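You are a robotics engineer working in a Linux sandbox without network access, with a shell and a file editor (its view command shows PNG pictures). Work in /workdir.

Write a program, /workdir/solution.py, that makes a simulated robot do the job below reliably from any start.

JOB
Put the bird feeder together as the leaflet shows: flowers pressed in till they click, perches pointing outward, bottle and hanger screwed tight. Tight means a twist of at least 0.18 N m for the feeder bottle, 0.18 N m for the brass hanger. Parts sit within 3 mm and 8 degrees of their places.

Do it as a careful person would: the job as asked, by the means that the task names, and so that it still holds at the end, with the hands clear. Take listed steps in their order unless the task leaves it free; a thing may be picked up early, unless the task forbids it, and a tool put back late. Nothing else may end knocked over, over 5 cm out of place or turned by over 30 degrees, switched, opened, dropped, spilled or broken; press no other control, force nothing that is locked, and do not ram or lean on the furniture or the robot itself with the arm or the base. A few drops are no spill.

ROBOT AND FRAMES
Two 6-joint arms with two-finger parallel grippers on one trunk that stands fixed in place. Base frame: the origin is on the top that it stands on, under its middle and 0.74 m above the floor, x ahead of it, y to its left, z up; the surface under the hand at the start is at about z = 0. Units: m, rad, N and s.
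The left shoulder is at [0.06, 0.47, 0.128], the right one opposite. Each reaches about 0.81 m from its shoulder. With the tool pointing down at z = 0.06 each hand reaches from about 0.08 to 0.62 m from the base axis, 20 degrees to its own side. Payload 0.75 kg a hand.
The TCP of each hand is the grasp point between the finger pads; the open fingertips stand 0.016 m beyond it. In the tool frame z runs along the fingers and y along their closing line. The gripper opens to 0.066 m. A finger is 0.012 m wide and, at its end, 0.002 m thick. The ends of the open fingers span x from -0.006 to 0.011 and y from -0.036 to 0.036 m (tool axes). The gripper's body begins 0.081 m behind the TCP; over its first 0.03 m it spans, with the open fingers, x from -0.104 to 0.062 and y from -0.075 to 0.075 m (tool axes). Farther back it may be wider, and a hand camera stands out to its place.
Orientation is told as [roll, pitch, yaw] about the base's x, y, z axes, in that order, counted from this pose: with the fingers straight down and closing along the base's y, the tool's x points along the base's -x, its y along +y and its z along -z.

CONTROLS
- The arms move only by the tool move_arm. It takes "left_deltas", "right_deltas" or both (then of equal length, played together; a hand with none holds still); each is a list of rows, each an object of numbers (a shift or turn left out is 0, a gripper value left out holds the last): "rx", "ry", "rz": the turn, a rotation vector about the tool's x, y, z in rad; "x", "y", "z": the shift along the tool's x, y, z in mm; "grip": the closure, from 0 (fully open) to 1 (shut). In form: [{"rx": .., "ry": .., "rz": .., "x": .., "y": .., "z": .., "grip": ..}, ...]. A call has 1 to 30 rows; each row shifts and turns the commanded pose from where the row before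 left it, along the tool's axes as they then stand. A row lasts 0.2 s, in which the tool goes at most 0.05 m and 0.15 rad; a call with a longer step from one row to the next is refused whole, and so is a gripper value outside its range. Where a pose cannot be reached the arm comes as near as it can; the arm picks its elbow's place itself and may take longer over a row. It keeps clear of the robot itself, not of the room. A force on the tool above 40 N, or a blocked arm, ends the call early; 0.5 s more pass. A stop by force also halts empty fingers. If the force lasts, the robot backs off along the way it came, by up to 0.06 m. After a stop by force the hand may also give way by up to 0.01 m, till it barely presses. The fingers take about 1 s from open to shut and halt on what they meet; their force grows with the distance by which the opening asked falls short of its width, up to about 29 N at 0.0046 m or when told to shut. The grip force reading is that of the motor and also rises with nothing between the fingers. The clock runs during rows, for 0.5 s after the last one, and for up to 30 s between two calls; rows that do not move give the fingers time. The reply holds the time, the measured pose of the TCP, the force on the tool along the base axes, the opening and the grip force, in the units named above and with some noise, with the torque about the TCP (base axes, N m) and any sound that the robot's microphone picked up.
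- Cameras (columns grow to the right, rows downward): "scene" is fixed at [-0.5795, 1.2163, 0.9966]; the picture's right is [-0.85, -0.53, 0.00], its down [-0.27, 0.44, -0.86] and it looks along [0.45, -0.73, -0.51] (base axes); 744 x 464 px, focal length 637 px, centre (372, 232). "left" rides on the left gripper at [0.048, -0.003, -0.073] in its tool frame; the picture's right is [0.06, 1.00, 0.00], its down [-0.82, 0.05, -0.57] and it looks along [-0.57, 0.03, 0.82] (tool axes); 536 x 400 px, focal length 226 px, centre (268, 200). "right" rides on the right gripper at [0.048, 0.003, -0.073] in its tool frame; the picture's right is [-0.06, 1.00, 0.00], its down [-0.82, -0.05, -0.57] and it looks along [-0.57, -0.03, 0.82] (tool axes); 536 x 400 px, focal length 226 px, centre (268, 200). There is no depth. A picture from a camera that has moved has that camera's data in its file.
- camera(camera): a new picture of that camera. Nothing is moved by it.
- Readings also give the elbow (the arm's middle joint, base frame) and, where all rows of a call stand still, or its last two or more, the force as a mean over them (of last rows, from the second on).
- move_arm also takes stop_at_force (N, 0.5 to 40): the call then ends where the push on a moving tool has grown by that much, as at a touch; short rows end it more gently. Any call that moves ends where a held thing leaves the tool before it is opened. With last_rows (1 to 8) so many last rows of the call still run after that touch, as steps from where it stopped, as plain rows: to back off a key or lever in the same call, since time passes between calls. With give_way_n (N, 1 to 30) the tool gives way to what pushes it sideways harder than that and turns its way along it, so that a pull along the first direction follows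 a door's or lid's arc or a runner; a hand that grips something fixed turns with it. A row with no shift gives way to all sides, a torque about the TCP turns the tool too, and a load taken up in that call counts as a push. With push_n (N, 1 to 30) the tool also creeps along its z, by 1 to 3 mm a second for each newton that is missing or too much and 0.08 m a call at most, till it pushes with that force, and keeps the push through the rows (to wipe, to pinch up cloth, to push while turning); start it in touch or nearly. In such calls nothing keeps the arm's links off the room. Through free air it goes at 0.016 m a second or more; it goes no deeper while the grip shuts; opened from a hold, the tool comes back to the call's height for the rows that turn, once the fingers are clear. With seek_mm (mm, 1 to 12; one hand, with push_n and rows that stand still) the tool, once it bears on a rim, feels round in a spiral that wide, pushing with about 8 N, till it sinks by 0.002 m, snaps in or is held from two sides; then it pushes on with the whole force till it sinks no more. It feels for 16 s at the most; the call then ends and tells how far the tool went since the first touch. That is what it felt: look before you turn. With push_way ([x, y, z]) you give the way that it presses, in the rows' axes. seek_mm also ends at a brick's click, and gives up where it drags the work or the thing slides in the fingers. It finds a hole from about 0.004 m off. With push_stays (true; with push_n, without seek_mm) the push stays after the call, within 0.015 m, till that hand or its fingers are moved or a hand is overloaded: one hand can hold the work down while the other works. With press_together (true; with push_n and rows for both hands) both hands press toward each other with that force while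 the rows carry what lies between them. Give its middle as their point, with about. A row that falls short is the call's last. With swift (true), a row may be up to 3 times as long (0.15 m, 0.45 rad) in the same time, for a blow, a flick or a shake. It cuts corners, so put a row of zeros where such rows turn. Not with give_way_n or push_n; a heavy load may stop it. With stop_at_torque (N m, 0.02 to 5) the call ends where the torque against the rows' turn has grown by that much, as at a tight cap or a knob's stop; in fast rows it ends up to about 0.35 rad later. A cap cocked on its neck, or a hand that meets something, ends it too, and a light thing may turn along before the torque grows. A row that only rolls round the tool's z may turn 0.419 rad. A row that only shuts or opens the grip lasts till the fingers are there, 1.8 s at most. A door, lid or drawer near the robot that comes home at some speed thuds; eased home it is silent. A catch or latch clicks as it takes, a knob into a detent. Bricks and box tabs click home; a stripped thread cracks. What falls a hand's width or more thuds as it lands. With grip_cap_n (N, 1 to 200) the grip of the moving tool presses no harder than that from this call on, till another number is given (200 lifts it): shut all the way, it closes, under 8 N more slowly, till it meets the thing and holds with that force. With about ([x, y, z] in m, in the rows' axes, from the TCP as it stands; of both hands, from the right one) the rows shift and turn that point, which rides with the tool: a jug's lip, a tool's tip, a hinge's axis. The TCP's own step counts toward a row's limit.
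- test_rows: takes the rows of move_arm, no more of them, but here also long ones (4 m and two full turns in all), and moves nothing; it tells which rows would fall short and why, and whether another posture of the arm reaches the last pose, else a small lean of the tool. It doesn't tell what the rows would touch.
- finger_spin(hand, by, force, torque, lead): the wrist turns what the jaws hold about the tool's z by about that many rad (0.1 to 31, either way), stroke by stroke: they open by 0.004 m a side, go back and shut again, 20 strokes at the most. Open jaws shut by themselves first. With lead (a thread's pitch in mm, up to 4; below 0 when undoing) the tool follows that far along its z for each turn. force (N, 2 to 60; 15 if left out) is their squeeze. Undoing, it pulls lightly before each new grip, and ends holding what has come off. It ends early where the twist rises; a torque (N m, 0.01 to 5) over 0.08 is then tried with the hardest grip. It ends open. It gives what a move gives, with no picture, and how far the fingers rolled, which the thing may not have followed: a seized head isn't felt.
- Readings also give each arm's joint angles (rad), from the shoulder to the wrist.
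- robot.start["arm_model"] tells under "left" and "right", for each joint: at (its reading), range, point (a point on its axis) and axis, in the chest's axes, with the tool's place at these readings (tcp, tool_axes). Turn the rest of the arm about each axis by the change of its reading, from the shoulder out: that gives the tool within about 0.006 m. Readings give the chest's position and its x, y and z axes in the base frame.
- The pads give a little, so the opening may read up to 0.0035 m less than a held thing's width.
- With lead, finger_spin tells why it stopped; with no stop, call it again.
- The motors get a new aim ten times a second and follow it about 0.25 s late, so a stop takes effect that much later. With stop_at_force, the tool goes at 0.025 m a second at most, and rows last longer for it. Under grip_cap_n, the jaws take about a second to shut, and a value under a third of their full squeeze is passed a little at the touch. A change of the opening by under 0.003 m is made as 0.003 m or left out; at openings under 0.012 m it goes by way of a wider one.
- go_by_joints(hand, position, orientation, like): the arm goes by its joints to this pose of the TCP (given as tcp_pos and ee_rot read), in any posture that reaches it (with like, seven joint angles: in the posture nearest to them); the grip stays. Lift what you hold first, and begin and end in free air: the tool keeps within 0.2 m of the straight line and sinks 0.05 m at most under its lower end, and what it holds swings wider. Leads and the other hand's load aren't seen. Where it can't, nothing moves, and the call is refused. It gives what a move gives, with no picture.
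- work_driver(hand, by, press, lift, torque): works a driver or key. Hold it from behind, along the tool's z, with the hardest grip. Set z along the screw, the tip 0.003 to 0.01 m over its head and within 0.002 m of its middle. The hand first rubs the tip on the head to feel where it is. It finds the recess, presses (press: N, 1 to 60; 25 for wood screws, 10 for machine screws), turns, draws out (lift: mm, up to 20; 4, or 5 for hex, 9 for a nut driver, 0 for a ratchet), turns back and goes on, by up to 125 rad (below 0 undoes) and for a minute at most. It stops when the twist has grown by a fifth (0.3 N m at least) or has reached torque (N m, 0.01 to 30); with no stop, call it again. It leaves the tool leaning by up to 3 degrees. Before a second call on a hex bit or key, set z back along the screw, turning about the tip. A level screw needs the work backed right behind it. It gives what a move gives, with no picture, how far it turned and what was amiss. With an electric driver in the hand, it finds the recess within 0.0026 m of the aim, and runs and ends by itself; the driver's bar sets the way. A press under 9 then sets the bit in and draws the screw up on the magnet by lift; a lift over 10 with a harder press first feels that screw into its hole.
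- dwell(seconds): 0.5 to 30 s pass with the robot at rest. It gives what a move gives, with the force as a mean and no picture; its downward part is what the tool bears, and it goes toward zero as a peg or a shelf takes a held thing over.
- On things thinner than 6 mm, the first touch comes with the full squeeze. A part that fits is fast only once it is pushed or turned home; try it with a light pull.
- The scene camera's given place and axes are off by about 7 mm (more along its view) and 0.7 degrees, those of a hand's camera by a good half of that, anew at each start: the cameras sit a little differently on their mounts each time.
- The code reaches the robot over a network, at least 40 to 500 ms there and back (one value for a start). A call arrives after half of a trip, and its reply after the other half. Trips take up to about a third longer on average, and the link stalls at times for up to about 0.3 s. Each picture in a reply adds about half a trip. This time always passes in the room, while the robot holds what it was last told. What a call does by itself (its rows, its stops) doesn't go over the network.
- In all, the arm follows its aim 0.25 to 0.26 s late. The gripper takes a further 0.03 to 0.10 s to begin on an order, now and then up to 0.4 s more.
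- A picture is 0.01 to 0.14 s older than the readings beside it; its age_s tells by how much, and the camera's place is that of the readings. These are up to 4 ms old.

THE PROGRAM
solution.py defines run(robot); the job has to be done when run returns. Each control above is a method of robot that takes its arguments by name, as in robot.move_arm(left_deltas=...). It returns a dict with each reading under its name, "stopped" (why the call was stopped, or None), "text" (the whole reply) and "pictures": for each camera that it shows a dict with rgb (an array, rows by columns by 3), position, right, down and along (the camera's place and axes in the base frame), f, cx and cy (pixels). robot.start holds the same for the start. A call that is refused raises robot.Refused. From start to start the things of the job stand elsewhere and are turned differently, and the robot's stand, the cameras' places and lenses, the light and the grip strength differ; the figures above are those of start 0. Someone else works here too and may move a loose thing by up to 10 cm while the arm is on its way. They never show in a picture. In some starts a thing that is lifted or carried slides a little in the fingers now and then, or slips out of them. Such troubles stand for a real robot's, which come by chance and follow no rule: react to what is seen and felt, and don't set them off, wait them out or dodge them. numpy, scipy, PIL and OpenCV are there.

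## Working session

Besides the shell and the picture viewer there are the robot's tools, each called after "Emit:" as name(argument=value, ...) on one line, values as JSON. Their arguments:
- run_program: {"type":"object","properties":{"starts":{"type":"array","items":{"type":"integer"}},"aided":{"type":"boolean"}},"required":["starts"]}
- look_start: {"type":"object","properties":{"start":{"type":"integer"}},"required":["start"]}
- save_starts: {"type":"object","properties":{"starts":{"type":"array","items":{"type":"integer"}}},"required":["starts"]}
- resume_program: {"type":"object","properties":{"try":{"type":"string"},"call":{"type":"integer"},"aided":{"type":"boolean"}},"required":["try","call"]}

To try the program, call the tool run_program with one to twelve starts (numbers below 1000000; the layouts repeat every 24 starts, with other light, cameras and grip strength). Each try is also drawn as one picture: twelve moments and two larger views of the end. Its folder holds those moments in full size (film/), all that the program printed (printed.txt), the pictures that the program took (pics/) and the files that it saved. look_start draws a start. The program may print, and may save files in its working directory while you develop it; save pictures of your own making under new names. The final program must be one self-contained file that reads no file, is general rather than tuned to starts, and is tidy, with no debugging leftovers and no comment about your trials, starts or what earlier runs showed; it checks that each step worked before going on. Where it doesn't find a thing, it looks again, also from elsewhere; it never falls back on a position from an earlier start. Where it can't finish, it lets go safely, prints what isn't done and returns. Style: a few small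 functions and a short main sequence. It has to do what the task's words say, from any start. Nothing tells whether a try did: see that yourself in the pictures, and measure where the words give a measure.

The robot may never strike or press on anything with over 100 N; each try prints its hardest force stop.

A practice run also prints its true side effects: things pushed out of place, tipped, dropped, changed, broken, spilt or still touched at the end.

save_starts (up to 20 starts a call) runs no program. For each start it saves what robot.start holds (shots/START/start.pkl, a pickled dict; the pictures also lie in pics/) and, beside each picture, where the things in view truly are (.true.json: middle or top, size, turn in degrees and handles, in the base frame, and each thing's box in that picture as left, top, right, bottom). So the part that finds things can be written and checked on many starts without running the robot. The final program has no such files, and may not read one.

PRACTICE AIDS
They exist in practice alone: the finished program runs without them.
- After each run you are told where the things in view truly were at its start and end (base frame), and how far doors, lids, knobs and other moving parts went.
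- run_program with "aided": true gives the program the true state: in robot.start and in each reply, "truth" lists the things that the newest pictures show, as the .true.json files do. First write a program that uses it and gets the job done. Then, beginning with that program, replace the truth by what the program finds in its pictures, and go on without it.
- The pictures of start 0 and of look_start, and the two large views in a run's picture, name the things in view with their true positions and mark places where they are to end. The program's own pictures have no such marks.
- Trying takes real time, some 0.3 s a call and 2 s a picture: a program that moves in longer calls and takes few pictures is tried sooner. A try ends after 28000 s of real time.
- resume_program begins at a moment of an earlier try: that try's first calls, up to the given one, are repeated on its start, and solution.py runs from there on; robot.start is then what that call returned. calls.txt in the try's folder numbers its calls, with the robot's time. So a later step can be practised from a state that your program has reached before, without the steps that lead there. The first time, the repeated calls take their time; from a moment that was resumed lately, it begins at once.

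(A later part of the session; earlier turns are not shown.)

```bash
cd /workdir; cat src/b_arm.py; cat src/c_vision.py
```

```text
# ---------------------------------------------------------------- arms

DOWN = turned(Y, np.pi)                 # the tool's axes at roll = pitch = yaw = 0
UPPER_ARM = np.array([0.05955, 0, 0.3])
FOREARM, HAND = 0.3, 0.1998
LOWEST = np.array([-2.9, -1.7, 0.1, -2.6, 0.25, -2.9])
HIGHEST = np.array([2.9, 1.15, 2.9, 2.6, 2.1, 2.9])
STRETCH = 0.598                         # farthest the wrist is sent from the shoulder
SLIP = np.array([2, 3, 4, 5, 5, 5]) * 0.001     # the least that each joint moves by
STIFFNESS = np.array([150, 275, 240, 50, 50, 15])   # of the joints, in N m per rad
DRAG = 8.5                              # more upward force than the joints' friction accounts for
WIDEST = 0.066


def finger(side, opening):
    """One finger in the tool's axes: its blade and its root."""
    blade = MM * np.array([(-2, 0, 16.4), (9, 0, 16.4), (-2, 2, 16.4), (9, 2, 16.4),
                           (-21, 5, -38), (19, 5, -38), (-21, 26, -38), (19, 26, -38)])
    root = box((-26, 26), (6, 34), (-60, -38))
    return [(piece + Y * opening / 2) * (1, side, 1) for piece in (blade, root)]


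def chain(q):
    """Poses of the elbow, the wrist and the TCP from the shoulder, for joint angles q."""
    q = np.moveaxis(q, -1, 0)
    elbow = (turned(Z, q[0]) @ turned(Y, q[1]) @ pose(UPPER_ARM) @ turned(Y, q[2] - np.pi / 2))
    wrist = elbow @ pose(FOREARM * X) @ turned(X, q[3]) @ turned(Y, q[4])
    return elbow, wrist, wrist @ turned(X, q[5]) @ pose(HAND * X, np.pi / 2 * Y)


def lag(q, way):
    """How far the soft joints rest from their aim after moving the given way."""
    elbow, wrist, tool = chain(q)
    lever = [(T[..., :2, 3] * np.stack([np.cos(q[..., 0]), np.sin(q[..., 0])], -1)).sum(-1)
             for T in (elbow, wrist, tool)]
    load = 7.0 * lever[0] + 6.4 * lever[1] + 3.2 * lever[2]
    sag, band = np.zeros(q.shape), np.zeros(q.shape) + (3, 7.5, 7, 3.5, 4, 3.5)
    sag[..., 1], sag[..., 2] = 3.9 + 2.95 * load, 8
    band[..., 1] += 1.95 * np.abs(load)
    return 0.001 * (sag - way * band)


class Arm:
    """One arm. Its readings are off by constant joint offsets, which calibrate() finds."""
    residue = np.eye(4)     # what was rounded off the last row
    played = 0              # rows since the last move by the joints

    def __init__(self, robot, name):
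        self.robot, self.name = robot, name
        side = 1 if name == "right" else -1
        self.signs = np.array([side, 1, 1, side, 1, side])
        self.base = pose((0.06, -0.47 * side, 0.128))
        self.home = pose((0.3, -0.47 * side, 0.3)) @ DOWN
        self.offset = np.zeros(6)
        self.trim = np.zeros(6)         # learnt part of each joint's lag
        self.held, self.heard = None, ""
        self.other = None
        self.balance = np.float32(1)    # colour balance of its camera
        self.read(robot.start)
        self.aim, self.aim_known = self.reading, False
        self.given_mount = inv(self.tool) @ camera_pose(robot.start["pictures"][name])
        self.mount = self.given_mount

    def forward(self, q):
        return self.base @ chain(q)[2]

    def inverse(self, T, stretch=STRETCH):
        """Joint angles for tool poses, and how far within the arm's limits they lie."""
        wrist = T[..., :3, 3] - HAND * T[..., :3, 2] - self.base[:3, 3]
        span, upper = norm(wrist, axis=-1), norm(UPPER_ARM)
        kink = np.arctan2(UPPER_ARM[0], UPPER_ARM[2])
        d = np.clip(span, 0.05, stretch)
        q0 = np.arctan2(wrist[..., 1], wrist[..., 0])
        q1 = (np.arccos(wrist[..., 2] / span) - kink
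              - np.arccos((upper ** 2 + d ** 2 - FOREARM ** 2) / (2 * upper * d)))
        q2 = kink + np.arccos((d ** 2 - upper ** 2 - FOREARM ** 2) / (2 * upper * FOREARM))
        M = turned(Y, np.pi / 2 - q1 - q2) @ turned(Z, -q0) @ T @ turned(Y, -np.pi / 2)
        q = np.stack([q0, q1, q2, np.arctan2(M[..., 1, 0], -M[..., 2, 0]),
                      np.arccos(np.clip(M[..., 0, 0], -1, 1)),
                      np.arctan2(M[..., 0, 1], M[..., 0, 2])], -1)
        room = np.minimum(q - self.offset - LOWEST, HIGHEST + self.offset - q).min(-1)
        return q, np.minimum(room, 10 * np.minimum(STRETCH - span, span - 0.17))

    def joints_read(self, T):
        return self.inverse(T, 0.6055)[0]

    def read(self, reply):
        turn = Rotation.from_euler("xyz", reply[self.name + "_ee_rot"]).as_rotvec()
        self.reading = self.joints_read(pose(reply[self.name + "_tcp_pos"], turn) @ DOWN)
        self.opening = reply[self.name + "_opening"]
        self.reply = reply

    @property
    def q(self):
        return self.reading + self.offset

    @property
    def tool(self):
        return self.forward(self.q)

    def rows(self, rows, **options):
        """Play rows; False if they ended early, after which neither arm's aim is known."""
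        reply = self.robot.move_arm(**{self.name + "_deltas": rows}, **options)
        self.heard += reply.get("heard") or ""
        self.played += len(rows)
        ended = reply["stopped"] or "out of reach" in reply["text"]
        for arm in (self, self.other):
            arm.read(reply)
            if ended:
                arm.aim, arm.aim_known = arm.reading, False
        if self.held and self.opening < self.held.width - 3.5 * MM:
            part = self.held.part
            part.T, part.support = part.kind.grounded(self.tool @ self.held.T), 0
            self.held = None
            raise Setback(f"the {part.kind.name} slipped out of the fingers")
        return not ended

    @property
    def twist(self):
        """The torque against a forward roll of the tool."""
        return -self.forward(self.reading)[:3, 2] @ self.reply[self.name + "_torque"]

    def roll(self, angle):
        """Turn the last joint to an angle."""
        n = int(abs(angle - self.aim[5]) / 0.41) + 1
        step = round(float(angle - self.aim[5]) / n, 3)
        self.aim = np.r_[self.aim[:5], self.aim[5] + n * step]
        self.rows([{"rz": step}] * n)

    def grip(self, opening, force=200):
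        if abs(opening - self.opening) > 1.5 * MM:
            closure = float(np.clip(1 - opening / WIDEST, 0, 1))
            self.rows([{"grip": closure}, {}], grip_cap_n=force)

    def row(self, step):
        """A step as a row of round numbers, so that the aim does not drift."""
        step = self.residue @ step
        shift, turn = step[:3, 3].round(4), rotvec(step).round(3)
        self.residue = inv(pose(shift, turn)) @ step
        return dict(zip(("x", "y", "z", "rx", "ry", "rz"), np.r_[shift / MM, turn].round(3).tolist()))

    def play(self, aims):
        """Command a series of joint readings; False if the move was stopped."""
        rows = []
        for aim in np.clip(aims, LOWEST - 0.03, HIGHEST + 0.03):
            for n in itertools.count(2):
                poses = self.forward(np.linspace(self.aim, aim, n))
                steps = inv(poses[:-1]) @ poses[1:]
                if max(norm(steps[:, :3, 3], axis=1)) < 0.048 and max(norm(rotvec(steps), axis=1)) < 0.145:
                    break
            rows += map(self.row, steps)
            self.aim = aim
        rows.append({})
        return all(self.rows(rows[i:i + 30]) for i in range(0, len(rows), 30))

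    def aims(self, path, boost=0.0):
        """What to command for a series of true joint angles: each joint is led by its lag."""
        way = np.clip(np.diff(path, axis=0, prepend=[self.q]) / 0.0004, -1, 1)
        return path - self.offset - lag(path, way) - self.trim + way * boost

    def follow(self, path, boost=0.0):
        """Move through true joint angles and come to rest."""
        aims = self.aims(np.vstack([path, path[-1]]), boost)
        return self.play(np.insert(aims, -1, aims[-2], 0))

    def glide(self, goal, step=0.012):
        """Move the tool straight to a pose, by steps of the given length."""
        start = self.tool
        move = inv(start) @ goal
        n = int(max(norm(move[:3, 3]), 0.2 * norm(rotvec(move))) / step) + 1
        t = np.arange(1, n + 1)[:, None] / n
        return self.follow(self.inverse(start @ pose(t * move[:3, 3], t * rotvec(move)))[0])

    def sink(self, depth):
        """Go down step by step, till something holds the hand up; gives how much is left to go."""
        start, left = self.tool, [depth]
        path = self.inverse(pose(-np.outer(np.arange(0.002, depth + 0.007, 0.002), Z)) @ start)[0]
        for aim in self.aims(path):
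            free = self.play([aim])
            left.append(depth + (self.tool - start)[2, 3])
            stuck = len(left) > 2 and left[-3] - left[-1] < 1 * MM
            if not free or left[-1] < 1 * MM or (stuck and self.reply[self.name + "_ft_force"][2] > DRAG):
                break
        return left[-1]

    def stir(self, radius):
        """Strain the wrist once round a circle, so that a peg which rests on a rim slips in."""
        circle = radius * np.c_[np.cos(around(8)), np.sin(around(8))]
        steps = np.zeros((10, 6))
        steps[:9, 3:5] = circle[[*range(8), 0]] @ np.linalg.pinv(self.jacobian()[:2, 3:5], 0.2).T
        self.play(self.aim + steps)

    def bear(self, force, over=None):
        """Bear down on what the hand touches, keeping over a pose if one is given.

        Only the shoulder is led past its friction, as the other joints would drag the tool aside.
        A force of 0 takes the strain out of the joints.
        """
        q = self.q if over is None else self.inverse(raised(over, (self.tool - over)[2, 3]))[0]
        q = q - force * self.jacobian()[2] / STIFFNESS
        aim = q - self.offset - lag(q, np.eye(6)[1] * (force > 0)) - self.trim
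        if self.aim_known:
            self.play(np.linspace(self.aim, np.r_[aim[:5], self.aim[5]], 2 + int(force / 7))[1:])

    def miss(self, goal):
        move = inv(self.tool) @ goal
        return max(norm(move[:3, 3]), 0.04 * norm(rotvec(move)))

    def jacobian(self):
        """Shift and turn of the tool, in the base's axes, for a small move of each joint."""
        tool, moved = self.tool, self.forward(self.q + 1e-4 * np.eye(6))
        return np.c_[(moved - tool)[:, :3, 3], rotvec(moved @ inv(tool))].T / 1e-4

    def settle(self, goal, aside=1.2 * MM, above=1.5 * MM, tries=8):
        """Nudge the tool onto a pose. The joints slip in jumps, so as few as possible move."""
        scale = 1 / np.array([aside, aside, above, 0.02, 0.02, 0.02])
        boost = np.zeros(6)
        for _ in range(tries):
            q, tool = self.q, self.tool
            error = scale * np.r_[(goal - tool)[:3, 3], rotvec(goal @ inv(tool))]
            if max(norm(error[:2]), *np.abs(error[2:])) < 1:
                return True
            J, choices = scale[:, None] * self.jacobian(), []
            for used in list(itertools.product((0, 1), repeat=6))[1:]:
                step = np.linalg.lstsq(J * used, error, rcond=None)[0] * used
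                step = np.sign(step) * np.maximum(np.abs(step), SLIP)
                choices.append((norm(error - J @ step) ** 2 + norm(J * used * SLIP * 0.7) ** 2, step))
            step = min(choices, key=lambda choice: choice[0])[1]
            if not self.follow(q + step[None], boost):
                break
            stuck = np.abs(self.q - q) < 0.3 * np.abs(step)
            boost = np.where(stuck, boost + 0.002, 0)
            self.trim += 0.25 * np.clip(self.q - q - step, -0.01, 0.01) * ~stuck
        return False

    def jump(self, q):
        """Go by the joints, which also makes the commanded pose known."""
        aim = q - self.offset - lag(q, np.clip((q - self.q) / 0.01, -1, 1))
        T = self.forward(aim)
        angles = Rotation.from_matrix((T @ DOWN)[:3, :3]).as_euler("xyz")
        try:
            self.read(self.robot.go_by_joints(
                hand=self.name, position=T[:3, 3].tolist(), orientation=angles.tolist(),
                like=np.insert(aim * self.signs, 2, 0).tolist()))
        except self.robot.Refused:
            self.follow(q[None])
            return
        self.aim_known, self.played = not self.reply["stopped"], 0
        self.aim = aim if self.aim_known else self.reading

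    def picture(self):
        return Picture(self, self.robot.camera(camera=self.name)["pictures"][self.name])


# ---------------------------------------------------------------- pictures

# Each colour is judged from log(red / green), log(blue / green) and brightness,
# after the picture is balanced so that the table top has a fixed colour.
TABLE = np.array([130, 162, 126], np.float32)
COLOURS = {
    "table": lambda r, b, v: ramp(abs(r + 0.21), 0.14, 0.08) * ramp(abs(b + 0.24), 0.14, 0.08),
    "red": lambda r, b, v: ramp(r, 0.2, 0.5) * ramp(b, -0.5, -0.3),
    "yellow": lambda r, b, v: (ramp(b + np.maximum(r, 0) - ramp(v, 1.1, 1.3) * ramp(r, 0, -0.08) / 6,
                                    -0.42, -0.7) * ramp(r, 0.7, 0.5) * ramp(r, -0.3, -0.15)),
    "maroon": lambda r, b, v: ramp(r, 0.25, 0.5) * ramp(b, -0.9, -0.4),
    "brass": lambda r, b, v: with_glints(ramp(b, -0.4, -0.7) * ramp(r, -0.2, 0),
                                         ramp(r, -0.17, -0.08) * ramp(v, 0.7, 0.9)),
    "black": lambda r, b, v: np.maximum(
        ramp(v, 0.75, 0.5) * ramp(r - 0.35 * v, -0.36, -0.24) * ramp(r, 0.45, 0.25) * ramp(b, -0.4, -0.2),
        0.7 * sheen(r, b, v)),
    "white": lambda r, b, v: ramp(v, 0.3, 0.5) * ramp(r + b, -0.35, -0.15) * ramp(r, 0.3, 0.15),
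    "green": lambda r, b, v: ramp(r, -0.28, -0.45),
    "wood": lambda r, b, v: (ramp(r, -0.08, 0.1) * ramp(r, 0.6, 0.45) * ramp(b, -0.95, -0.7)
                             * ramp(b, -0.1, -0.2)),
    "dark": lambda r, b, v: ramp(v, 0.75, 0.25),
    "brightness": lambda r, b, v: v,
    "bottle": lambda r, b, v: np.maximum(ramp(b, -0.2, -0.09) * ramp(v, 0.45, 0.65),
                                         ramp(r, -0.15, -0.03) * ramp(b, -0.4, -0.25)),
}


def sheen(r, b, v):
    """Glossy black shows grey where it mirrors the light, and dark green where it mirrors the table."""
    grey = ramp(v, 1.1, 0.95) * ramp(np.hypot(r + 0.02, b + 0.03), 0.14, 0.08)
    return np.maximum(grey, ramp(v, 0.26, 0.18) * ramp(r, 0.3, 0.1))


def with_glints(metal, pale):
    """A metal's colour, with the narrow pale streaks that lie next to it."""
    streaks = cv2.morphologyEx(pale * (1 - metal), cv2.MORPH_TOPHAT, np.ones((13, 13)))
    return metal + streaks * cv2.dilate(metal, np.ones((11, 11)))


def camera_pose(data):
    axes = Rotation.from_matrix(np.c_[data["right"], data["down"], data["along"]])
    return pose(data["position"], axes.as_rotvec())


def sample(image, pixels):
    pixels = pixels.astype(np.float32)
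    return cv2.remap(image, pixels[..., 0], pixels[..., 1], cv2.INTER_LINEAR,
                     borderMode=cv2.BORDER_REPLICATE)


class Tones:
    def __init__(self, rgb, balance):
        self.rgb, self.balance = rgb, balance


@functools.lru_cache(16)
def colour_map(tones, name):
    r, g, b = cv2.split(cv2.GaussianBlur(np.float32(tones.rgb), (0, 0), 0.7) * tones.balance + 6)
    return COLOURS[name](np.log(r / g), np.log(b / g), np.maximum(np.maximum(r, g), b) / 168)


class Picture:
    """A hand camera's picture, with a mask of what must not be looked at."""

    def __init__(self, arm, data):
        self.arm, self.f = arm, data["f"]
        self.middle = np.array([data["cx"], data["cy"]]) - 0.5
        self.reading = arm.joints_read(camera_pose(data) @ inv(arm.given_mount))
        self.opening = arm.opening
        self.rgb = np.ascontiguousarray(data["rgb"], np.uint8)
        self.size = self.rgb.shape[:2]
        some = self.rgb[::4, ::4].reshape(-1, 3)
        r, g, b = some.T
        top = some[(g > 1.08 * r) & (g > 1.03 * b) & (r > 0.6 * g) & (g > 60)]
        if len(top) > 300:
            arm.balance = np.float32(TABLE / np.median(top, axis=0))
        self.colour = functools.partial(colour_map, Tones(self.rgb, arm.balance))
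        self.place()

    def place(self):
        """Work out the camera's pose with the arm's present calibration."""
        self.tool = self.arm.forward(self.reading + self.arm.offset)
        self.eye = self.tool @ self.arm.mount
        self.view = inv(self.eye)
        self.hidden = np.ones(self.size, np.uint8)
        self.hidden[2:-2, 2:-2] = 0
        fingers = finger(1, self.opening) + finger(-1, self.opening)
        self.hidden = self.without([(fingers, self.tool)]).hidden

    def project(self, points, T=np.eye(4)):
        p = apply(self.view @ T, points)
        return p[..., :2] / np.maximum(p[..., 2:], 0.001) * self.f + self.middle, p[..., 2]

    def on_level(self, pixel, height):
        ray = self.eye[:3, :3] @ np.r_[(pixel - self.middle) / self.f, 1]
        return self.eye[:3, 3] + ray * (height - self.eye[2, 3]) / min(ray[2], -0.01)

    def silhouette(self, pieces, T):
        mask = np.zeros(self.size, np.uint8)
        for piece in pieces:
            pixels, depth = self.project(piece, T)
            if depth.min() > 0.005:
                hull = cv2.convexHull((16 * pixels).astype(np.int32))
                cv2.fillConvexPoly(mask, hull, 1, shift=4)
        return mask

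    def without(self, bodies):
        """The same picture with some (pieces, pose) bodies masked out."""
        other = copy.copy(self)
        for pieces, T in bodies:
            other.hidden = other.hidden | cv2.dilate(self.silhouette(pieces, T), np.ones((5, 5)))
        return other

    def rim(self, corners, T):
        """Points along a convex figure's outline, and their outward normals in the picture."""
        pixels, depth = self.project(corners, T)
        if depth.min() < 0.01:
            return np.zeros((0, 3)), np.zeros((0, 2))
        i = cv2.convexHull(pixels.astype(np.float32), returnPoints=False).ravel()
        j = np.roll(i, -1)
        sides = pixels[j] - pixels[i]
        lengths = norm(sides, axis=1) + 1e-9
        ends = np.cumsum(lengths)
        n = int(np.clip(ends[-1] / 2.5, 4, 400))
        along = (np.arange(n) + 0.5) * ends[-1] / n
        k = np.searchsorted(ends, along)
        i, j, t = i[k], j[k], 1 - (ends[k] - along) / lengths[k]
        t = t * depth[i] / (t * depth[i] + (1 - t) * depth[j])
        return (corners[i] + t[:, None] * (corners[j] - corners[i]),
                sides[k, ::-1] * (1, -1) / lengths[k, None])

    def shows(self, pixels):
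        return sample(self.hidden, pixels[:, None])[:, 0] == 0

    def expected_edges(self, kind, T):
        """The outline and the marks of a part, as (colour, points, normals)."""
        points, normals = map(np.vstack, zip(*[self.rim(piece, T) for piece in kind.pieces]))
        if len(points):
            beside = self.project(points, T)[0] + 2 * normals
            free = sample(self.silhouette(kind.pieces, T), beside[:, None])[:, 0] == 0
            yield kind.colour, points[free], normals[free]
        eye = apply(inv(T), self.eye[:3, 3])
        for colour, corners in kind.marks:
            sight = eye - corners.mean(0)
            if sight[2] > 0.35 * norm(sight):
                yield (colour, *self.rim(corners, T))

    def find_edges(self, colour, pixels, normals, reach):
        """Where a colour ends along each normal, and how clearly."""
        steps = np.arange(-reach - 2, reach + 2.1)
        c = sample(self.colour(colour), pixels[:, None] + steps[:, None] * normals[:, None])
        fall = (c[:, :-4] + c[:, 1:-3] - c[:, 3:-1] - c[:, 4:]) / 2
        best = np.argmax(fall * (1 - 0.4 * (steps[2:-2] / reach) ** 2), axis=1)
        edges = pixels + steps[best + 2, None] * normals
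        for _ in range(2):
            across = np.arange(-2.25, 2.3, 0.5)[:, None] * normals[:, None]
            c = sample(self.rgb, edges[:, None] + across).astype(float)
            inner, outer = c[:, :2].mean(1, keepdims=True), c[:, -2:].mean(1, keepdims=True)
            share = ((c - outer) * (inner - outer)).sum(2) / (((inner - outer) ** 2).sum(2) + 1)
            edges = edges + (np.clip(share, 0, 1).sum(1, keepdims=True) / 2 - 2.5) * normals
        clear = ramp(fall[np.arange(len(best)), best], 0.15, 0.5)
        return edges, clear * self.shows(edges + 2 * normals)

    def match(self, kind, T, reach):
        """Points on a part's edges, their normals, where they show and how clearly."""
        found = [(np.zeros((0, 3)), np.zeros((0, 2)), np.zeros((0, 2)), np.zeros(0))]
        for colour, points, normals in self.expected_edges(kind, T):
            pixels = self.project(points, T)[0]
            seen = self.shows(pixels + 2 * normals) if len(points) else np.zeros(0, bool)
            if seen.any():
                found.append((apply(T, points[seen]), normals[seen],
                              *self.find_edges(colour, pixels[seen], normals[seen], reach)))
        return found


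class Fit:
    """A part's pose fitted to the edges in a picture.

    The pose may leave its first guess by about `spread` (shifts, then turns) in `frame`.
    `riders` are (kind, pose on the part) of other parts on top of it, lowest first; they hide
    some of its edges, and those that sit on it without play add their own.
    """

    def __init__(self, picture, kind, guess, spread, reach=8, frame=None, riders=()):
        frame = pose(apply(guess, kind.centre)) if frame is None else frame
        local, spread, change = inv(frame) @ guess, np.array(spread), np.zeros(6)
        self.picture, self.T = picture, guess
        layers = []
        for rider, seat in riders[::-1]:
            layers += [(picture, rider, seat)] if rider.firm else []
            picture = picture.without([(rider.pieces, guess @ seat)])
        layers.append((picture, kind, np.eye(4)))
        for reach in [r for r in (24, 18, 12, 8, 5, 3, 3, 3) if r <= reach]:
            found = [edges for layer, each, seat in layers
                     for edges in layer.match(each, self.T @ seat, reach)]
            points, normals, edges, clear = map(np.concatenate, zip(*found))
            points = apply(inv(self.T), points)
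            for _ in range(3):
                pixels, depth = picture.project(points, self.T)
                error = ((edges - pixels) * normals).sum(1)
                slope = np.c_[picture.f * normals, -((pixels - picture.middle) * normals).sum(1)]
                slope = slope / depth[:, None] @ (picture.view @ frame)[:3, :3]
                lever = apply(inv(frame) @ self.T, points) - change[:3]
                J = np.c_[slope, np.cross(lever, slope)]
                tolerance = np.maximum(max(reach / 2.5, 1.2), 0.5 * MM * picture.f / depth)
                weight = clear / (1 + (error / tolerance) ** 2) ** 2
                self.information = J.T @ (J * weight[:, None])
                stiff = reach / spread ** 2
                change += np.linalg.solve(self.information + np.diag(stiff),
                                          J.T @ (weight * error) - stiff * change)
                self.T = frame @ pose(change[:3], change[3:]) @ local
        self.support = weight.sum()
        self.quality = self.support / (len(weight) + 5)
```

```bash
cd /workdir; cat src/d_parts.py; cat src/g_plan.py; cat dev/t45.py; cat dev/t44.py; cat dev/wrap.py; cat dev/pflow.py
```

```text
# ---------------------------------------------------------------- the parts

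UPRIGHT, ON_SIDE = np.eye(4), turned(Y, 90 * DEG)
PAD = np.array([3, 0, 12]) * MM         # where the fingers bear on a part, in the tool's axes
ROUND = 99                              # how often a round part repeats in a full turn
GAP = 6 * MM                            # room beside each finger before it closes


class Grasp:
    """A pose of the tool in a part's axes, with how unwelcome it is and if it serves to fit it."""

    def __init__(self, T, width, cost, fits):
        self.T, self.width, self.cost, self.fits = T, width, cost, fits
        self.opening = min(width + 2 * GAP, WIDEST)


def grasps(height, width, leans, spins=(0,), cost=0, fits=True, shift=(0, 0, 0), axis=UPRIGHT):
    """Grasps across an axis: from the top, or leaning about the closing line (mm, degrees)."""
    return [Grasp(axis @ pose(height * MM * Z, spin * Z) @ turned(Y, lean * DEG) @ DOWN
                  @ pose(np.array(shift) * MM - PAD), width * MM, cost, fits)
            for spin in spins for lean in leans]


class Kind:
    """A kind of part: its looks, the ways it lies or may be put down, and its grasps."""

    def __init__(self, name, count, colour, pieces, grasps, marks=(), rests=(UPRIGHT,),
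                 stands=(UPRIGHT,), repeats=ROUND, brightness=(0, 9), squeeze=200, firm=False,
                 clarity=0.42):
        self.name, self.count, self.colour, self.brightness = name, count, colour, brightness
        self.clarity = clarity      # the least quality of a fit that counts as a sighting
        self.pieces, self.marks, self.repeats, self.firm = pieces, marks, repeats, firm
        self.rests, self.stands, self.grasps, self.squeeze = rests, stands, grasps, squeeze
        self.spins = turned(Z, around(24 if repeats == ROUND else 1))
        self.corners = np.vstack(pieces)
        self.centre = (self.corners.min(0) + self.corners.max(0)) / 2
        self.radius = norm(self.corners - self.centre, axis=1).max()
        self.skin = skin(pieces, self.radius / 5)

    def headings(self, rest, n):
        """The part lying like this, at those of n turns about the vertical that differ."""
        different = n // self.repeats if abs(rest[2, 2]) > 0.99 else n
        return turned(Z, around(n)[:max(different, 1)]) @ rest

    def grounded(self, T, place=None):
        """The pose let down onto the table, with the part's centre over a place if given."""
        shift = np.zeros(T.shape[:-2] + (3,))
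        shift[..., 2] = -apply(T, self.corners)[..., 2].min(-1)
        if place is not None:
            shift[..., :2] = place[:2] - apply(T, self.centre)[..., :2]
        return pose(shift) @ T

    def settled(self, T):
        """The poses into which the part rocks when it is let go at some poses."""
        ups = np.array([(rest @ turn)[2, :3] for rest in self.rests for turn in turned(Z, around(2))])
        up = (T[:, :3, :3] @ ups[(T[:, 2, :3] @ ups.T).argmax(1), :, None])[..., 0]
        centre = pose(apply(T, self.centre))
        return self.grounded(centre @ pose(turn=np.cross(up, Z)) @ inv(centre) @ T)


def resting(up):
    """The turn that brings a direction of a part to the top."""
    axis = np.cross(up, Z)
    return turned(axis / norm(axis), np.arccos(up[2] / norm(up)))


def copies(poses, *pieces):
    return [apply(T, piece) for T in poses for piece in pieces]


PORTS = turned(Z, around(4)) @ pose(50 * MM * X)
SOCKETS = turned(Z, around(4)) @ pose(80 * MM * X)
FLIPS, CROSSWISE = around(2), around(2) + 90 * DEG
ON_AXIS, SHALLOW = (3, 0, 0), (0, 0, -3)

DISH = Kind(
    "dish", 1, "red",
    [lathe((65, 0), (70, 11.5), (70, 20.3), (65.8, 25), n=72), lathe((15, 25), (15, 42), (13, 44))]
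    + copies(PORTS, lathe((9, 25), (9, 35.5)))
    + copies(SOCKETS, box((-20, 9), (-9, 9), (5.7, 24.6))),
    grasps(37, 31, range(-45, 46, 15), around(4))
    + grasps(37, 31, (-15, 0, 15), around(4) + 45 * DEG),
    [("dark", mark) for mark in [lathe((10.55, 44))] + copies(PORTS, lathe((4.22, 34.1)))
     + copies(SOCKETS, box((-4.25, 4.25), (-4.25, 4.25), (23,)))], repeats=4)
FLOWER = Kind(
    "flower", 4, "yellow",
    [lathe((13.95, 16.6), (13.95, 25)), lathe((8.45, 9.3), (8.45, 16.6)),
     lathe((2.7, 0), (3.9, 1.2), (3.9, 9.3), n=12)],
    grasps(21, 27, (-15, 0, 15)) + grasps(21, 27, (-15, 0, 15), cost=2, shift=SHALLOW)
    + grasps(21, 27, (-45, -30, 30, 45), fits=False)
    + grasps(21, 27, (-30, 30), cost=2, fits=False, shift=SHALLOW)
    + grasps(21, 27, (-90, -65, 65, 90), cost=1, fits=False)
    + grasps(16, 27, (-135, -130, 130, 135), cost=1, fits=False),
    [("maroon", lathe((3.45, 25)))],
    [UPRIGHT, turned(Y, 57 * DEG), ON_SIDE, turned(Y, 180 * DEG)],
    [UPRIGHT, turned(Y, 85 * DEG)], brightness=(0.93, 9), firm=True)
PERCH = Kind(
    "perch", 4, "black",
    [box((-7.7, 7.7), (-7.7, 7.7), (13, 28.7)), box((-4, 4), (-4, 4), (0.5, 13)),
     box((7, 34), (-2.35, 2.35), (16.3, 20.5)),
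     apply(pose((0.0342, 0, 0.0182), 90 * DEG * X), lathe((2.8, -22), (2.8, 22), n=12))],
    grasps(21, 15.6, [*range(-135, 46, 15), 135]) + grasps(21, 15.6, range(-45, 136, 15), [np.pi])
    + grasps(24.5, 15.6, (-30, 0, 30), FLIPS, 2)
    + grasps(27, 15.6, (-55, -45, 45, 55), CROSSWISE, 2, shift=SHALLOW)
    + grasps(33, 5.6, (-20, 0, 20), CROSSWISE, 1, False, axis=pose(18.2 * MM * Z) @ ON_SIDE),
    rests=[turned(Y, 26 * DEG), UPRIGHT, resting(X), resting((0.33, 0.94, 0)),
           resting((0.33, -0.94, 0)), turned(Y, 166 * DEG)],
    stands=[turned(Y, 26 * DEG), resting(X)], repeats=1)
SEAL = Kind(
    "seal", 1, "white", ring((24, 0), (24, 8.5), (17.5, 8.5), (16.5, 7.5), (16.5, 0)),
    grasps(5.5, 48, (-15, 0, 15)) + grasps(7, 48, (-30, 30), cost=1), squeeze=6)
BOTTLE = Kind(
    "bottle", 1, "bottle",
    [lathe((22.7, 0), (22.7, 16)), lathe((19, 16), (19, 21)),
     lathe((19, 21), (28, 34.5), (29, 38.5), (29, 106), (27.4, 114), (18.7, 122)),
     lathe((17.8, 122), (17.8, 126.3)), lathe((3.5, 126), (3.5, 157), n=12)],
    grasps(99, 58, [0], shift=ON_AXIS) + grasps(90, 58, (-60, -50, -40, 40, 50, 60), fits=False)
    + grasps(72, 58, (-115, -90, 90, 115), fits=False),
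    [("red", lathe((17.8, 122), (17.8, 126.3)))], [ON_SIDE, UPRIGHT], [UPRIGHT, ON_SIDE], firm=True)
MOAT = Kind(
    "moat", 1, "green", [lathe((27, 0), (27, 18.1), n=40), lathe((8.5, 10), (8.5, 21.2))],
    grasps(11, 54, range(-30, 16, 15)) + grasps(11, 54, (-60, -45, 30, 45, 60), fits=False),
    [("dark", lathe((4.4, 21.2))), ("dark", lathe((23.8, 18.1), n=40))],
    [UPRIGHT, ON_SIDE], squeeze=15, firm=True)
HANGER = Kind(
    "hanger", 1, "brass",
    [lathe((13, 0), (13, 14.7), (10.4, 17.3))]
    + copies([pose(31.75 * MM * Z, 90 * DEG * X)],
             *ring(*zip(12.25 + 2.2 * np.cos(around(6)), 2.2 * np.sin(around(6))), n=12)),
    grasps(8, 26, [0], FLIPS, shift=ON_AXIS)
    + grasps(9, 26, (-75, -65, -55, 55, 65, 75), CROSSWISE, fits=False)
    + grasps(8, 26, (-135, -108, -90, 90, 108, 135), CROSSWISE, fits=False)
    + grasps(9, 26, (-108, -70, 70, 108), np.radians([72, 108, 252, 288]), 1, False),
    rests=[turned(X, 108 * DEG), UPRIGHT], stands=turned(X, np.radians([0, 15, 28, 108, -108])),
    repeats=2, brightness=(0, 1.2), clarity=0.36)
SPOT = Kind(        # a place to touch with the fingertips
    "spot", 1, "red", [box((-1, 1), (-1, 1), (0, 1))],
    grasps(4.4, 0, [0]) + grasps(4.4, 0, (-40, -20, 20, 40), cost=1))
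LOOSE = [BOTTLE, MOAT, SEAL, FLOWER, HANGER, PERCH]


# ---------------------------------------------------------------- planning

BACKED_OFF = pose(-0.04 * Z)            # the hand comes and leaves along its fingers
SIGHT = np.array([-0.47, 0, 0.88])      # from the camera to the fingertips, in the tool's axes
REGRASP = 3.0                           # the cost of putting a part down on its way


def effort(world, part, poses, choices=None):
    """How awkward it is to hold a part at some poses, by [pose, spin, arm, grasp]."""
    choices = choices or part.kind.grasps
    tools = (poses[:, None] @ part.kind.spins)[:, :, None] @ np.array([g.T for g in choices])
    i, s, k = np.nonzero((tilt(tools) > 118 * DEG) & (np.abs(tools[..., 2, 1]) < 0.45))
    costs, tools = np.full(tools.shape[:2] + (2, len(choices)), np.inf), tools[i, s, k]
    widths = np.array([round(grasp.width / MM) for grasp in choices])[k]
    basic = (np.array([grasp.cost for grasp in choices])[k] + (np.pi - tilt(tools)) ** 2
             + np.arccos(np.clip(-tools[:, 2, :3] @ SIGHT, -1, 1)) ** 2 + 6 * tools[:, 2, 1] ** 2)
    for T in world.mishaps:
        basic += 3 * ((norm((tools - T)[:, :3, 3], axis=1) < 0.07) & (norm(tools - T, axis=(1, 2)) < 0.6))
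    tight, loose = world.relief(2, part), world.relief(7, part)
    for (j, arm), width in itertools.product(enumerate(world.arms), set(widths)):
        hand = np.vstack([hand_points(min(width + 2 * GAP / MM, 66)), blade_edges(width)])
        for n in np.array_split(np.flatnonzero(widths == width), len(tools) // 400 + 1):
            q, room = arm.inverse(np.array([tools[n], tools[n] @ BACKED_OFF, raised(tools[n], 0.03)]))
            within = room.min(0) > 0.04
            n, q, room = n[within], q[:2, within], room.min(0)[within]
            if len(n):
                hits, cramped = (relief.arm_clearance(arm, q, hand).min(0) < -1.5 * MM
                                 for relief in (tight, loose))
                cost = basic[n] + ramp(room, 0.35, 0) + 1.5 * cramped + 0.2 * q[0, :, 3] ** 2
                costs[i[n], s[n], j, k[n]] = np.where(hits, np.inf, cost)
    return costs


def table_grid(step):
    x, y = np.mgrid[0.1:0.5:step, -0.5:0.51:step].reshape(2, -1)
    return np.c_[x, y, 0 * x]


def reaches(world, places):
    """Level distances of places from the two shoulders."""
    return np.array([norm((places - arm.base[:3, 3])[..., :2], axis=-1) for arm in world.arms])


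def put_downs(world, part, stands):
    """Poses on free spots all over the table."""
    kind, grid, poses = part.kind, table_grid(0.015), []
    grid = grid[reaches(world, grid).min(0) < 0.52]
    room = np.minimum(world.relief(0, part).room(grid), norm(grid - world.site, axis=1) - SITE_RADIUS)
    for stand in stands:
        footing = norm(((kind.corners - kind.centre) @ stand[:3, :3].T)[:, :2], axis=1).max()
        spots = grid[room >= min(footing + 0.025, np.sort(room)[-60])]
        chosen = [spots[norm(spots - part.place, axis=1).argmin()]]
        while len(chosen) < 24:
            chosen.append(spots[norm(spots[:, None] - chosen, axis=2).min(1).argmax()])
        poses += [kind.grounded(kind.headings(stand, 12), spot) for spot in chosen]
    return np.concatenate(poses)


def plan(world, part, goals, fitting, regrasp):
    """The next move that brings a part toward one of some goal poses.

    Gives the arm, the grasp, the pose to bring it to and the number of that goal, or None
    where the part first has to be put down and gripped anew, at the cost `regrasp`.
    """
    def carrying(poses):
        return 1.5 * norm(poses[:, :3, 3] - part.place, axis=1)[:, None, None, None]

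    kind = part.kind
    takes = effort(world, part, part.T[None])[0]
    take = takes.min(0)
    unfit = [0 if grasp.fits or not fitting else np.inf for grasp in kind.grasps]
    poses, costs = goals, 2 * effort(world, part, goals) + unfit + carrying(goals)
    if take.min() < np.inf and (take + costs).min() > take.min() + costs.min() + regrasp:
        stops = put_downs(world, part, kind.stands)
        there, again = (effort(world, part, T) + carrying(T) for T in (stops, kind.settled(stops)))
        onward = costs.min((0, 1))
        for _ in range(2):
            through = there + regrasp + (again + onward).min((1, 2, 3), keepdims=True)
            onward = np.minimum(onward, through.min((0, 1)))
        poses, costs = np.concatenate([goals, stops]), np.concatenate([costs, through])
    if (take + costs).min() == np.inf:
        raise Blocked(f"there is no way to move the {kind.name}")
    i, s, j, k = np.unravel_index((take + costs).argmin(), costs.shape)
    part.T = part.T @ kind.spins[takes[:, j, k].argmin()]
    return world.arms[j], kind.grasps[k], poses[i] @ kind.spins[s], i if i < len(goals) else None


def choose_site(world):
    """A place where both arms can work on the feeder, and the parts that lie in the way."""
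    sites = table_grid(0.01)
    sites = sites[sites[:, 0] > 0.195]
    far = reaches(world, sites)
    room = Relief(ROBOT + world.holders + world.leaflet, 0).room(sites)
    cost = (100 * np.maximum(far.min(0) - 0.49, 0) + 30 * np.maximum(far.max(0) - 0.515, 0)
            + 300 * np.maximum(0.105 - room, 0) + 10 * np.maximum(0.23 - sites[:, 0], 0))
    overlaps = np.array([norm((sites[:, None] - apply(part.T, part.kind.skin))[..., :2], axis=-1)
                         .min(1) < SITE_RADIUS for part in world.loose]).reshape(-1, len(sites))
    best = np.argmin(cost + overlaps.sum(0))
    return sites[best], [part for part, overlap in zip(world.loose, overlaps[:, best]) if overlap]


from t1 import *
D=pickle.load(open('/tmp/hang.pkl','rb')); W={}
def pic(e):
    run,n,name,prev,data,l=e
    if run not in W: W[run]=ck(run+'/ck_hanger0.pkl')[1][0]
    arm=[a for a in W[run].arms if a.name==name][0]; arm.read(prev); return Picture(arm,data)
if __name__=='__main__':
    ims=[]
    for e in D:
        if (e[0][-3:],e[1]) in (('136',647),('136',627),('133',754),('133',819),('131',590),('129',666)):
            p=pic(e); c=lambda im: cv2.resize(im[135:285,218:318],None,fx=2.6,fy=2.6)
            r,g,b=cv2.split(cv2.GaussianBlur(np.float32(p.rgb),(0,0),.7)*p.arm.balance+6)
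            G=lambda m: np.uint8(np.clip(np.dstack([m]*3),0,1)*255)
            ims.append(np.vstack([c(p.rgb),c(G(p.colour('brass'))),c(G(-np.log(b/g)/2))]))
            print(e[0],e[1]); print(np.log(r/g)[150:200:3,260].round(2)); print(np.log(b/g)[150:200:3,260].round(2))
    cv2.imwrite('/workdir/v.png',np.hstack(ims)[...,::-1])
from t1 import *
import re
# dataset of in-hand hanger pictures in the fitting phase
D=[]
for r in sorted(glob.glob('/workdir/runs/02[79]_*')+glob.glob('/workdir/runs/03[12]_*')):
    run=os.path.basename(r)
    if not os.path.exists(r+'/ck_hanger0.pkl'): continue
    L=open(r+'/out.txt').read().split('\n'); st,R=pickle.load(open(r+'/rec.pkl','rb'))
    c,(w,)=ck(run+'/ck_hanger0.pkl'); fitting=False
    for i,l in enumerate(L):
        if ' plan hanger' in l: fitting='None' not in l
        if ' held hanger' in l and fitting:
            n=int(l.split()[0][1:]); name,k,d=R[n-1]; arm=[a for a in w.arms if a.name==k['camera']][0]
            prev=[x[2] for x in R[:n] if x[0]!='camera' and not isinstance(x[2],str)][-1]
            D.append((run,n,arm.name,prev,unpack(d)['pictures'][arm.name],l))
pickle.dump(D,open('/tmp/hang.pkl','wb')); print(len(D))
# opening against the nut's turn since it was first gripped
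P=[]
for r in sorted(glob.glob('/workdir/runs/02[79]_*')+glob.glob('/workdir/runs/03[12]_*')):
    L=open(r+'/out.txt').read().split('CHECKPOINT hanger0')
    if len(L)<2: continue
    L=L[1].split('\n'); ft=[l for l in L if 'first turn' in l]
    if not ft: continue
    o0=float(re.search(r'open (\S+)',ft[-1]).group(1)); os_=[float(re.search(r'open (\S+)',l).group(1)) for l in L if 'regripped' in l]
    if o0>.0247: P.append(os_[:4]+[np.nan]*(4-len(os_)))
P=np.array(P)*1000
turn=np.degrees(5.595+np.arange(4)*5.29)
print('turn mod 45',(turn+22.5)%45-22.5,'mod 60',(turn+30)%60-30,'mod 30',(turn+15)%30-15); print(np.nanmedian(P,0),np.nanstd(P,0)); print(P.T.round(1))


# ================= development wrapper =================
import pickle as _pk, time as _time, traceback as _tb
np.set_printoptions(precision=2, suppress=True, linewidth=250)
_OUT = open('out.txt', 'w'); _LOG = []
def say(*a): print('#%d' % (len(_LOG) + _BASE[0]), *a, file=_OUT, flush=True)
class _Rec:
    def __init__(s, r): s._r = r; s.start = r.start; s.Refused = r.Refused; s.t = r.start['t']
    def __getattr__(s, n):
        f = getattr(s._r, n)
        def g(**k):
            try: d = f(**k)
            except s.Refused as e:
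                _LOG.append((n, k, 'refused: %s' % e)); say('REFUSED', n, e); raise
            _LOG.append((n, k, d)); s.t = d.get('t', s.t)
            for l in d.get('text', '').split('\n'):
                if n != 'camera' and not l.startswith(('t:', 'left_', 'right_', 'chest', 'left joints', 'right joints', 'stops so far', 'stopped')): say('   TEXT', n, l)
            if d.get('stopped'): say('STOP', n, d['stopped'])
            return d
        return g
def _dump(robot):
    def pack(d):
        if not isinstance(d, dict) or not d.get('pictures'): return d
        return {**d, 'pictures': {k: {**p, 'rgb': cv2.imencode('.png', np.ascontiguousarray(p['rgb']))[1]} for k, p in d['pictures'].items()}}
    _pk.dump((pack(robot.start), [(n, k, pack(d)) for n, k, d in _LOG]), open('rec.pkl', 'wb')); _pk.dump((_BASE[0], _FITS), open('fits.pkl', 'wb'))
class _Pick(_pk.Pickler):
    def persistent_id(s, o):
        if isinstance(o, _Rec): return ('robot',)
        if isinstance(o, Kind): return ('g', o.name.upper())
        if isinstance(o, type) and globals().get(o.__name__) is o: return ('g', o.__name__)
def checkpoint(name, *state):
    _Pick(open('ck_%s.pkl' % name, 'wb')).dump((len(_LOG) + _BASE[0], state)); say('CHECKPOINT', name, len(_LOG) + _BASE[0])
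_BASE = [0]
def restore(robot, path):
    u = _pk.Unpickler(open('/workdir/runs/' + path, 'rb')); u.persistent_load = lambda p: robot if p[0] == 'robot' else globals()[p[1]]
    _BASE[0], state = u.load(); return state
_FITS = []
_pi, _fi = Picture.__init__, Fit.__init__
def _pinit(s, *a): _pi(s, *a); s.number = len(_LOG) + _BASE[0]
def _finit(s, picture, kind, *a, **k):
    _fi(s, picture, kind, *a, **k)
    if s.quality > .3: _FITS.append((picture.number, kind.name, np.float32(picture.view @ s.T), s.quality, s.support))
Picture.__init__, Fit.__init__ = _pinit, _finit
_run = globals().get('run')
def run(robot):
    r = _Rec(robot); t0 = _time.process_time()
    try: globals().get('probe', _run)(r)
    except Exception: say(_tb.format_exc()); print(_tb.format_exc()[-600:])
    finally:
        _dump(robot); print('calls', len(_LOG), 'pics', sum(c[0] == 'camera' for c in _LOG), 't', r.t, 'cpu', round(_time.process_time() - t0), 'MB', __import__('resource').getrusage(0).ru_maxrss // 1000)
def side_view(w, arm, point, dist=0.10, lean=58):
    from scipy.spatial import cKDTree
    o = w.arms[arm is w.arms[0]]; e, wr, t = (o.base @ T for T in chain(o.q))
    tree = cKDTree(np.vstack([apply(t, hand_points(66)), np.linspace(e[:3,3], wr[:3,3], 20)])); d = point - arm.base[:3, 3]; c = []; rel = w.relief(10)
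    for off in np.arange(-1.2, 1.21, .15):
        for dd in (dist, dist + .03, dist + .06):
            T = pose(point, (np.arctan2(d[1], d[0]) + off) * Z) @ turned(Y, -lean * DEG) @ DOWN @ pose(-dd * Z); far = T @ pose(-.1 * Z)
            gap = min(tree.query(apply(U, hand_points(66)))[0].min() for U in (T, far))
            if min(arm.inverse(T)[1], arm.inverse(far)[1]) > .05 and gap > .03 and rel.arm_clearance(arm, arm.inverse(T)[0], hand_points(66)) > .01: c.append((dd - min(gap, .06) * .5, T, far))
    _, T, far = min(c, key=lambda x: x[0]); arm.grip(WIDEST); go(w, arm, far); arm.glide(T); return arm.picture()
def st(arm, tag):
    say(tag, arm.tool[:3, 3] * 1000, 'q5', round(arm.reading[5], 3), 'F', arm.reply[arm.name + '_ft_force'], 'twist', round(arm.twist, 3), 'open', arm.opening, arm.reply[arm.name + '_grasp_force'], 'brace', arm.reply[arm.other.name + '_ft_force'])
def probe(robot):
    world = World(robot)
    for arm in world.arms:
        arm.jump(arm.inverse(arm.home)[0])
    persist(world, survey); persist(world, position_dish)
    global press
    real = press
    while world.lacks(FLOWER):
        checkpoint('flower%d' % (4 - world.lacks(FLOWER)), world)
        if world.lacks(FLOWER) == 3:
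            press = lambda a, o, f: real(a, o, f if not a.held else ())
        else: press = real
        persist(world, mount, FLOWER)
    withdraw(world)
```

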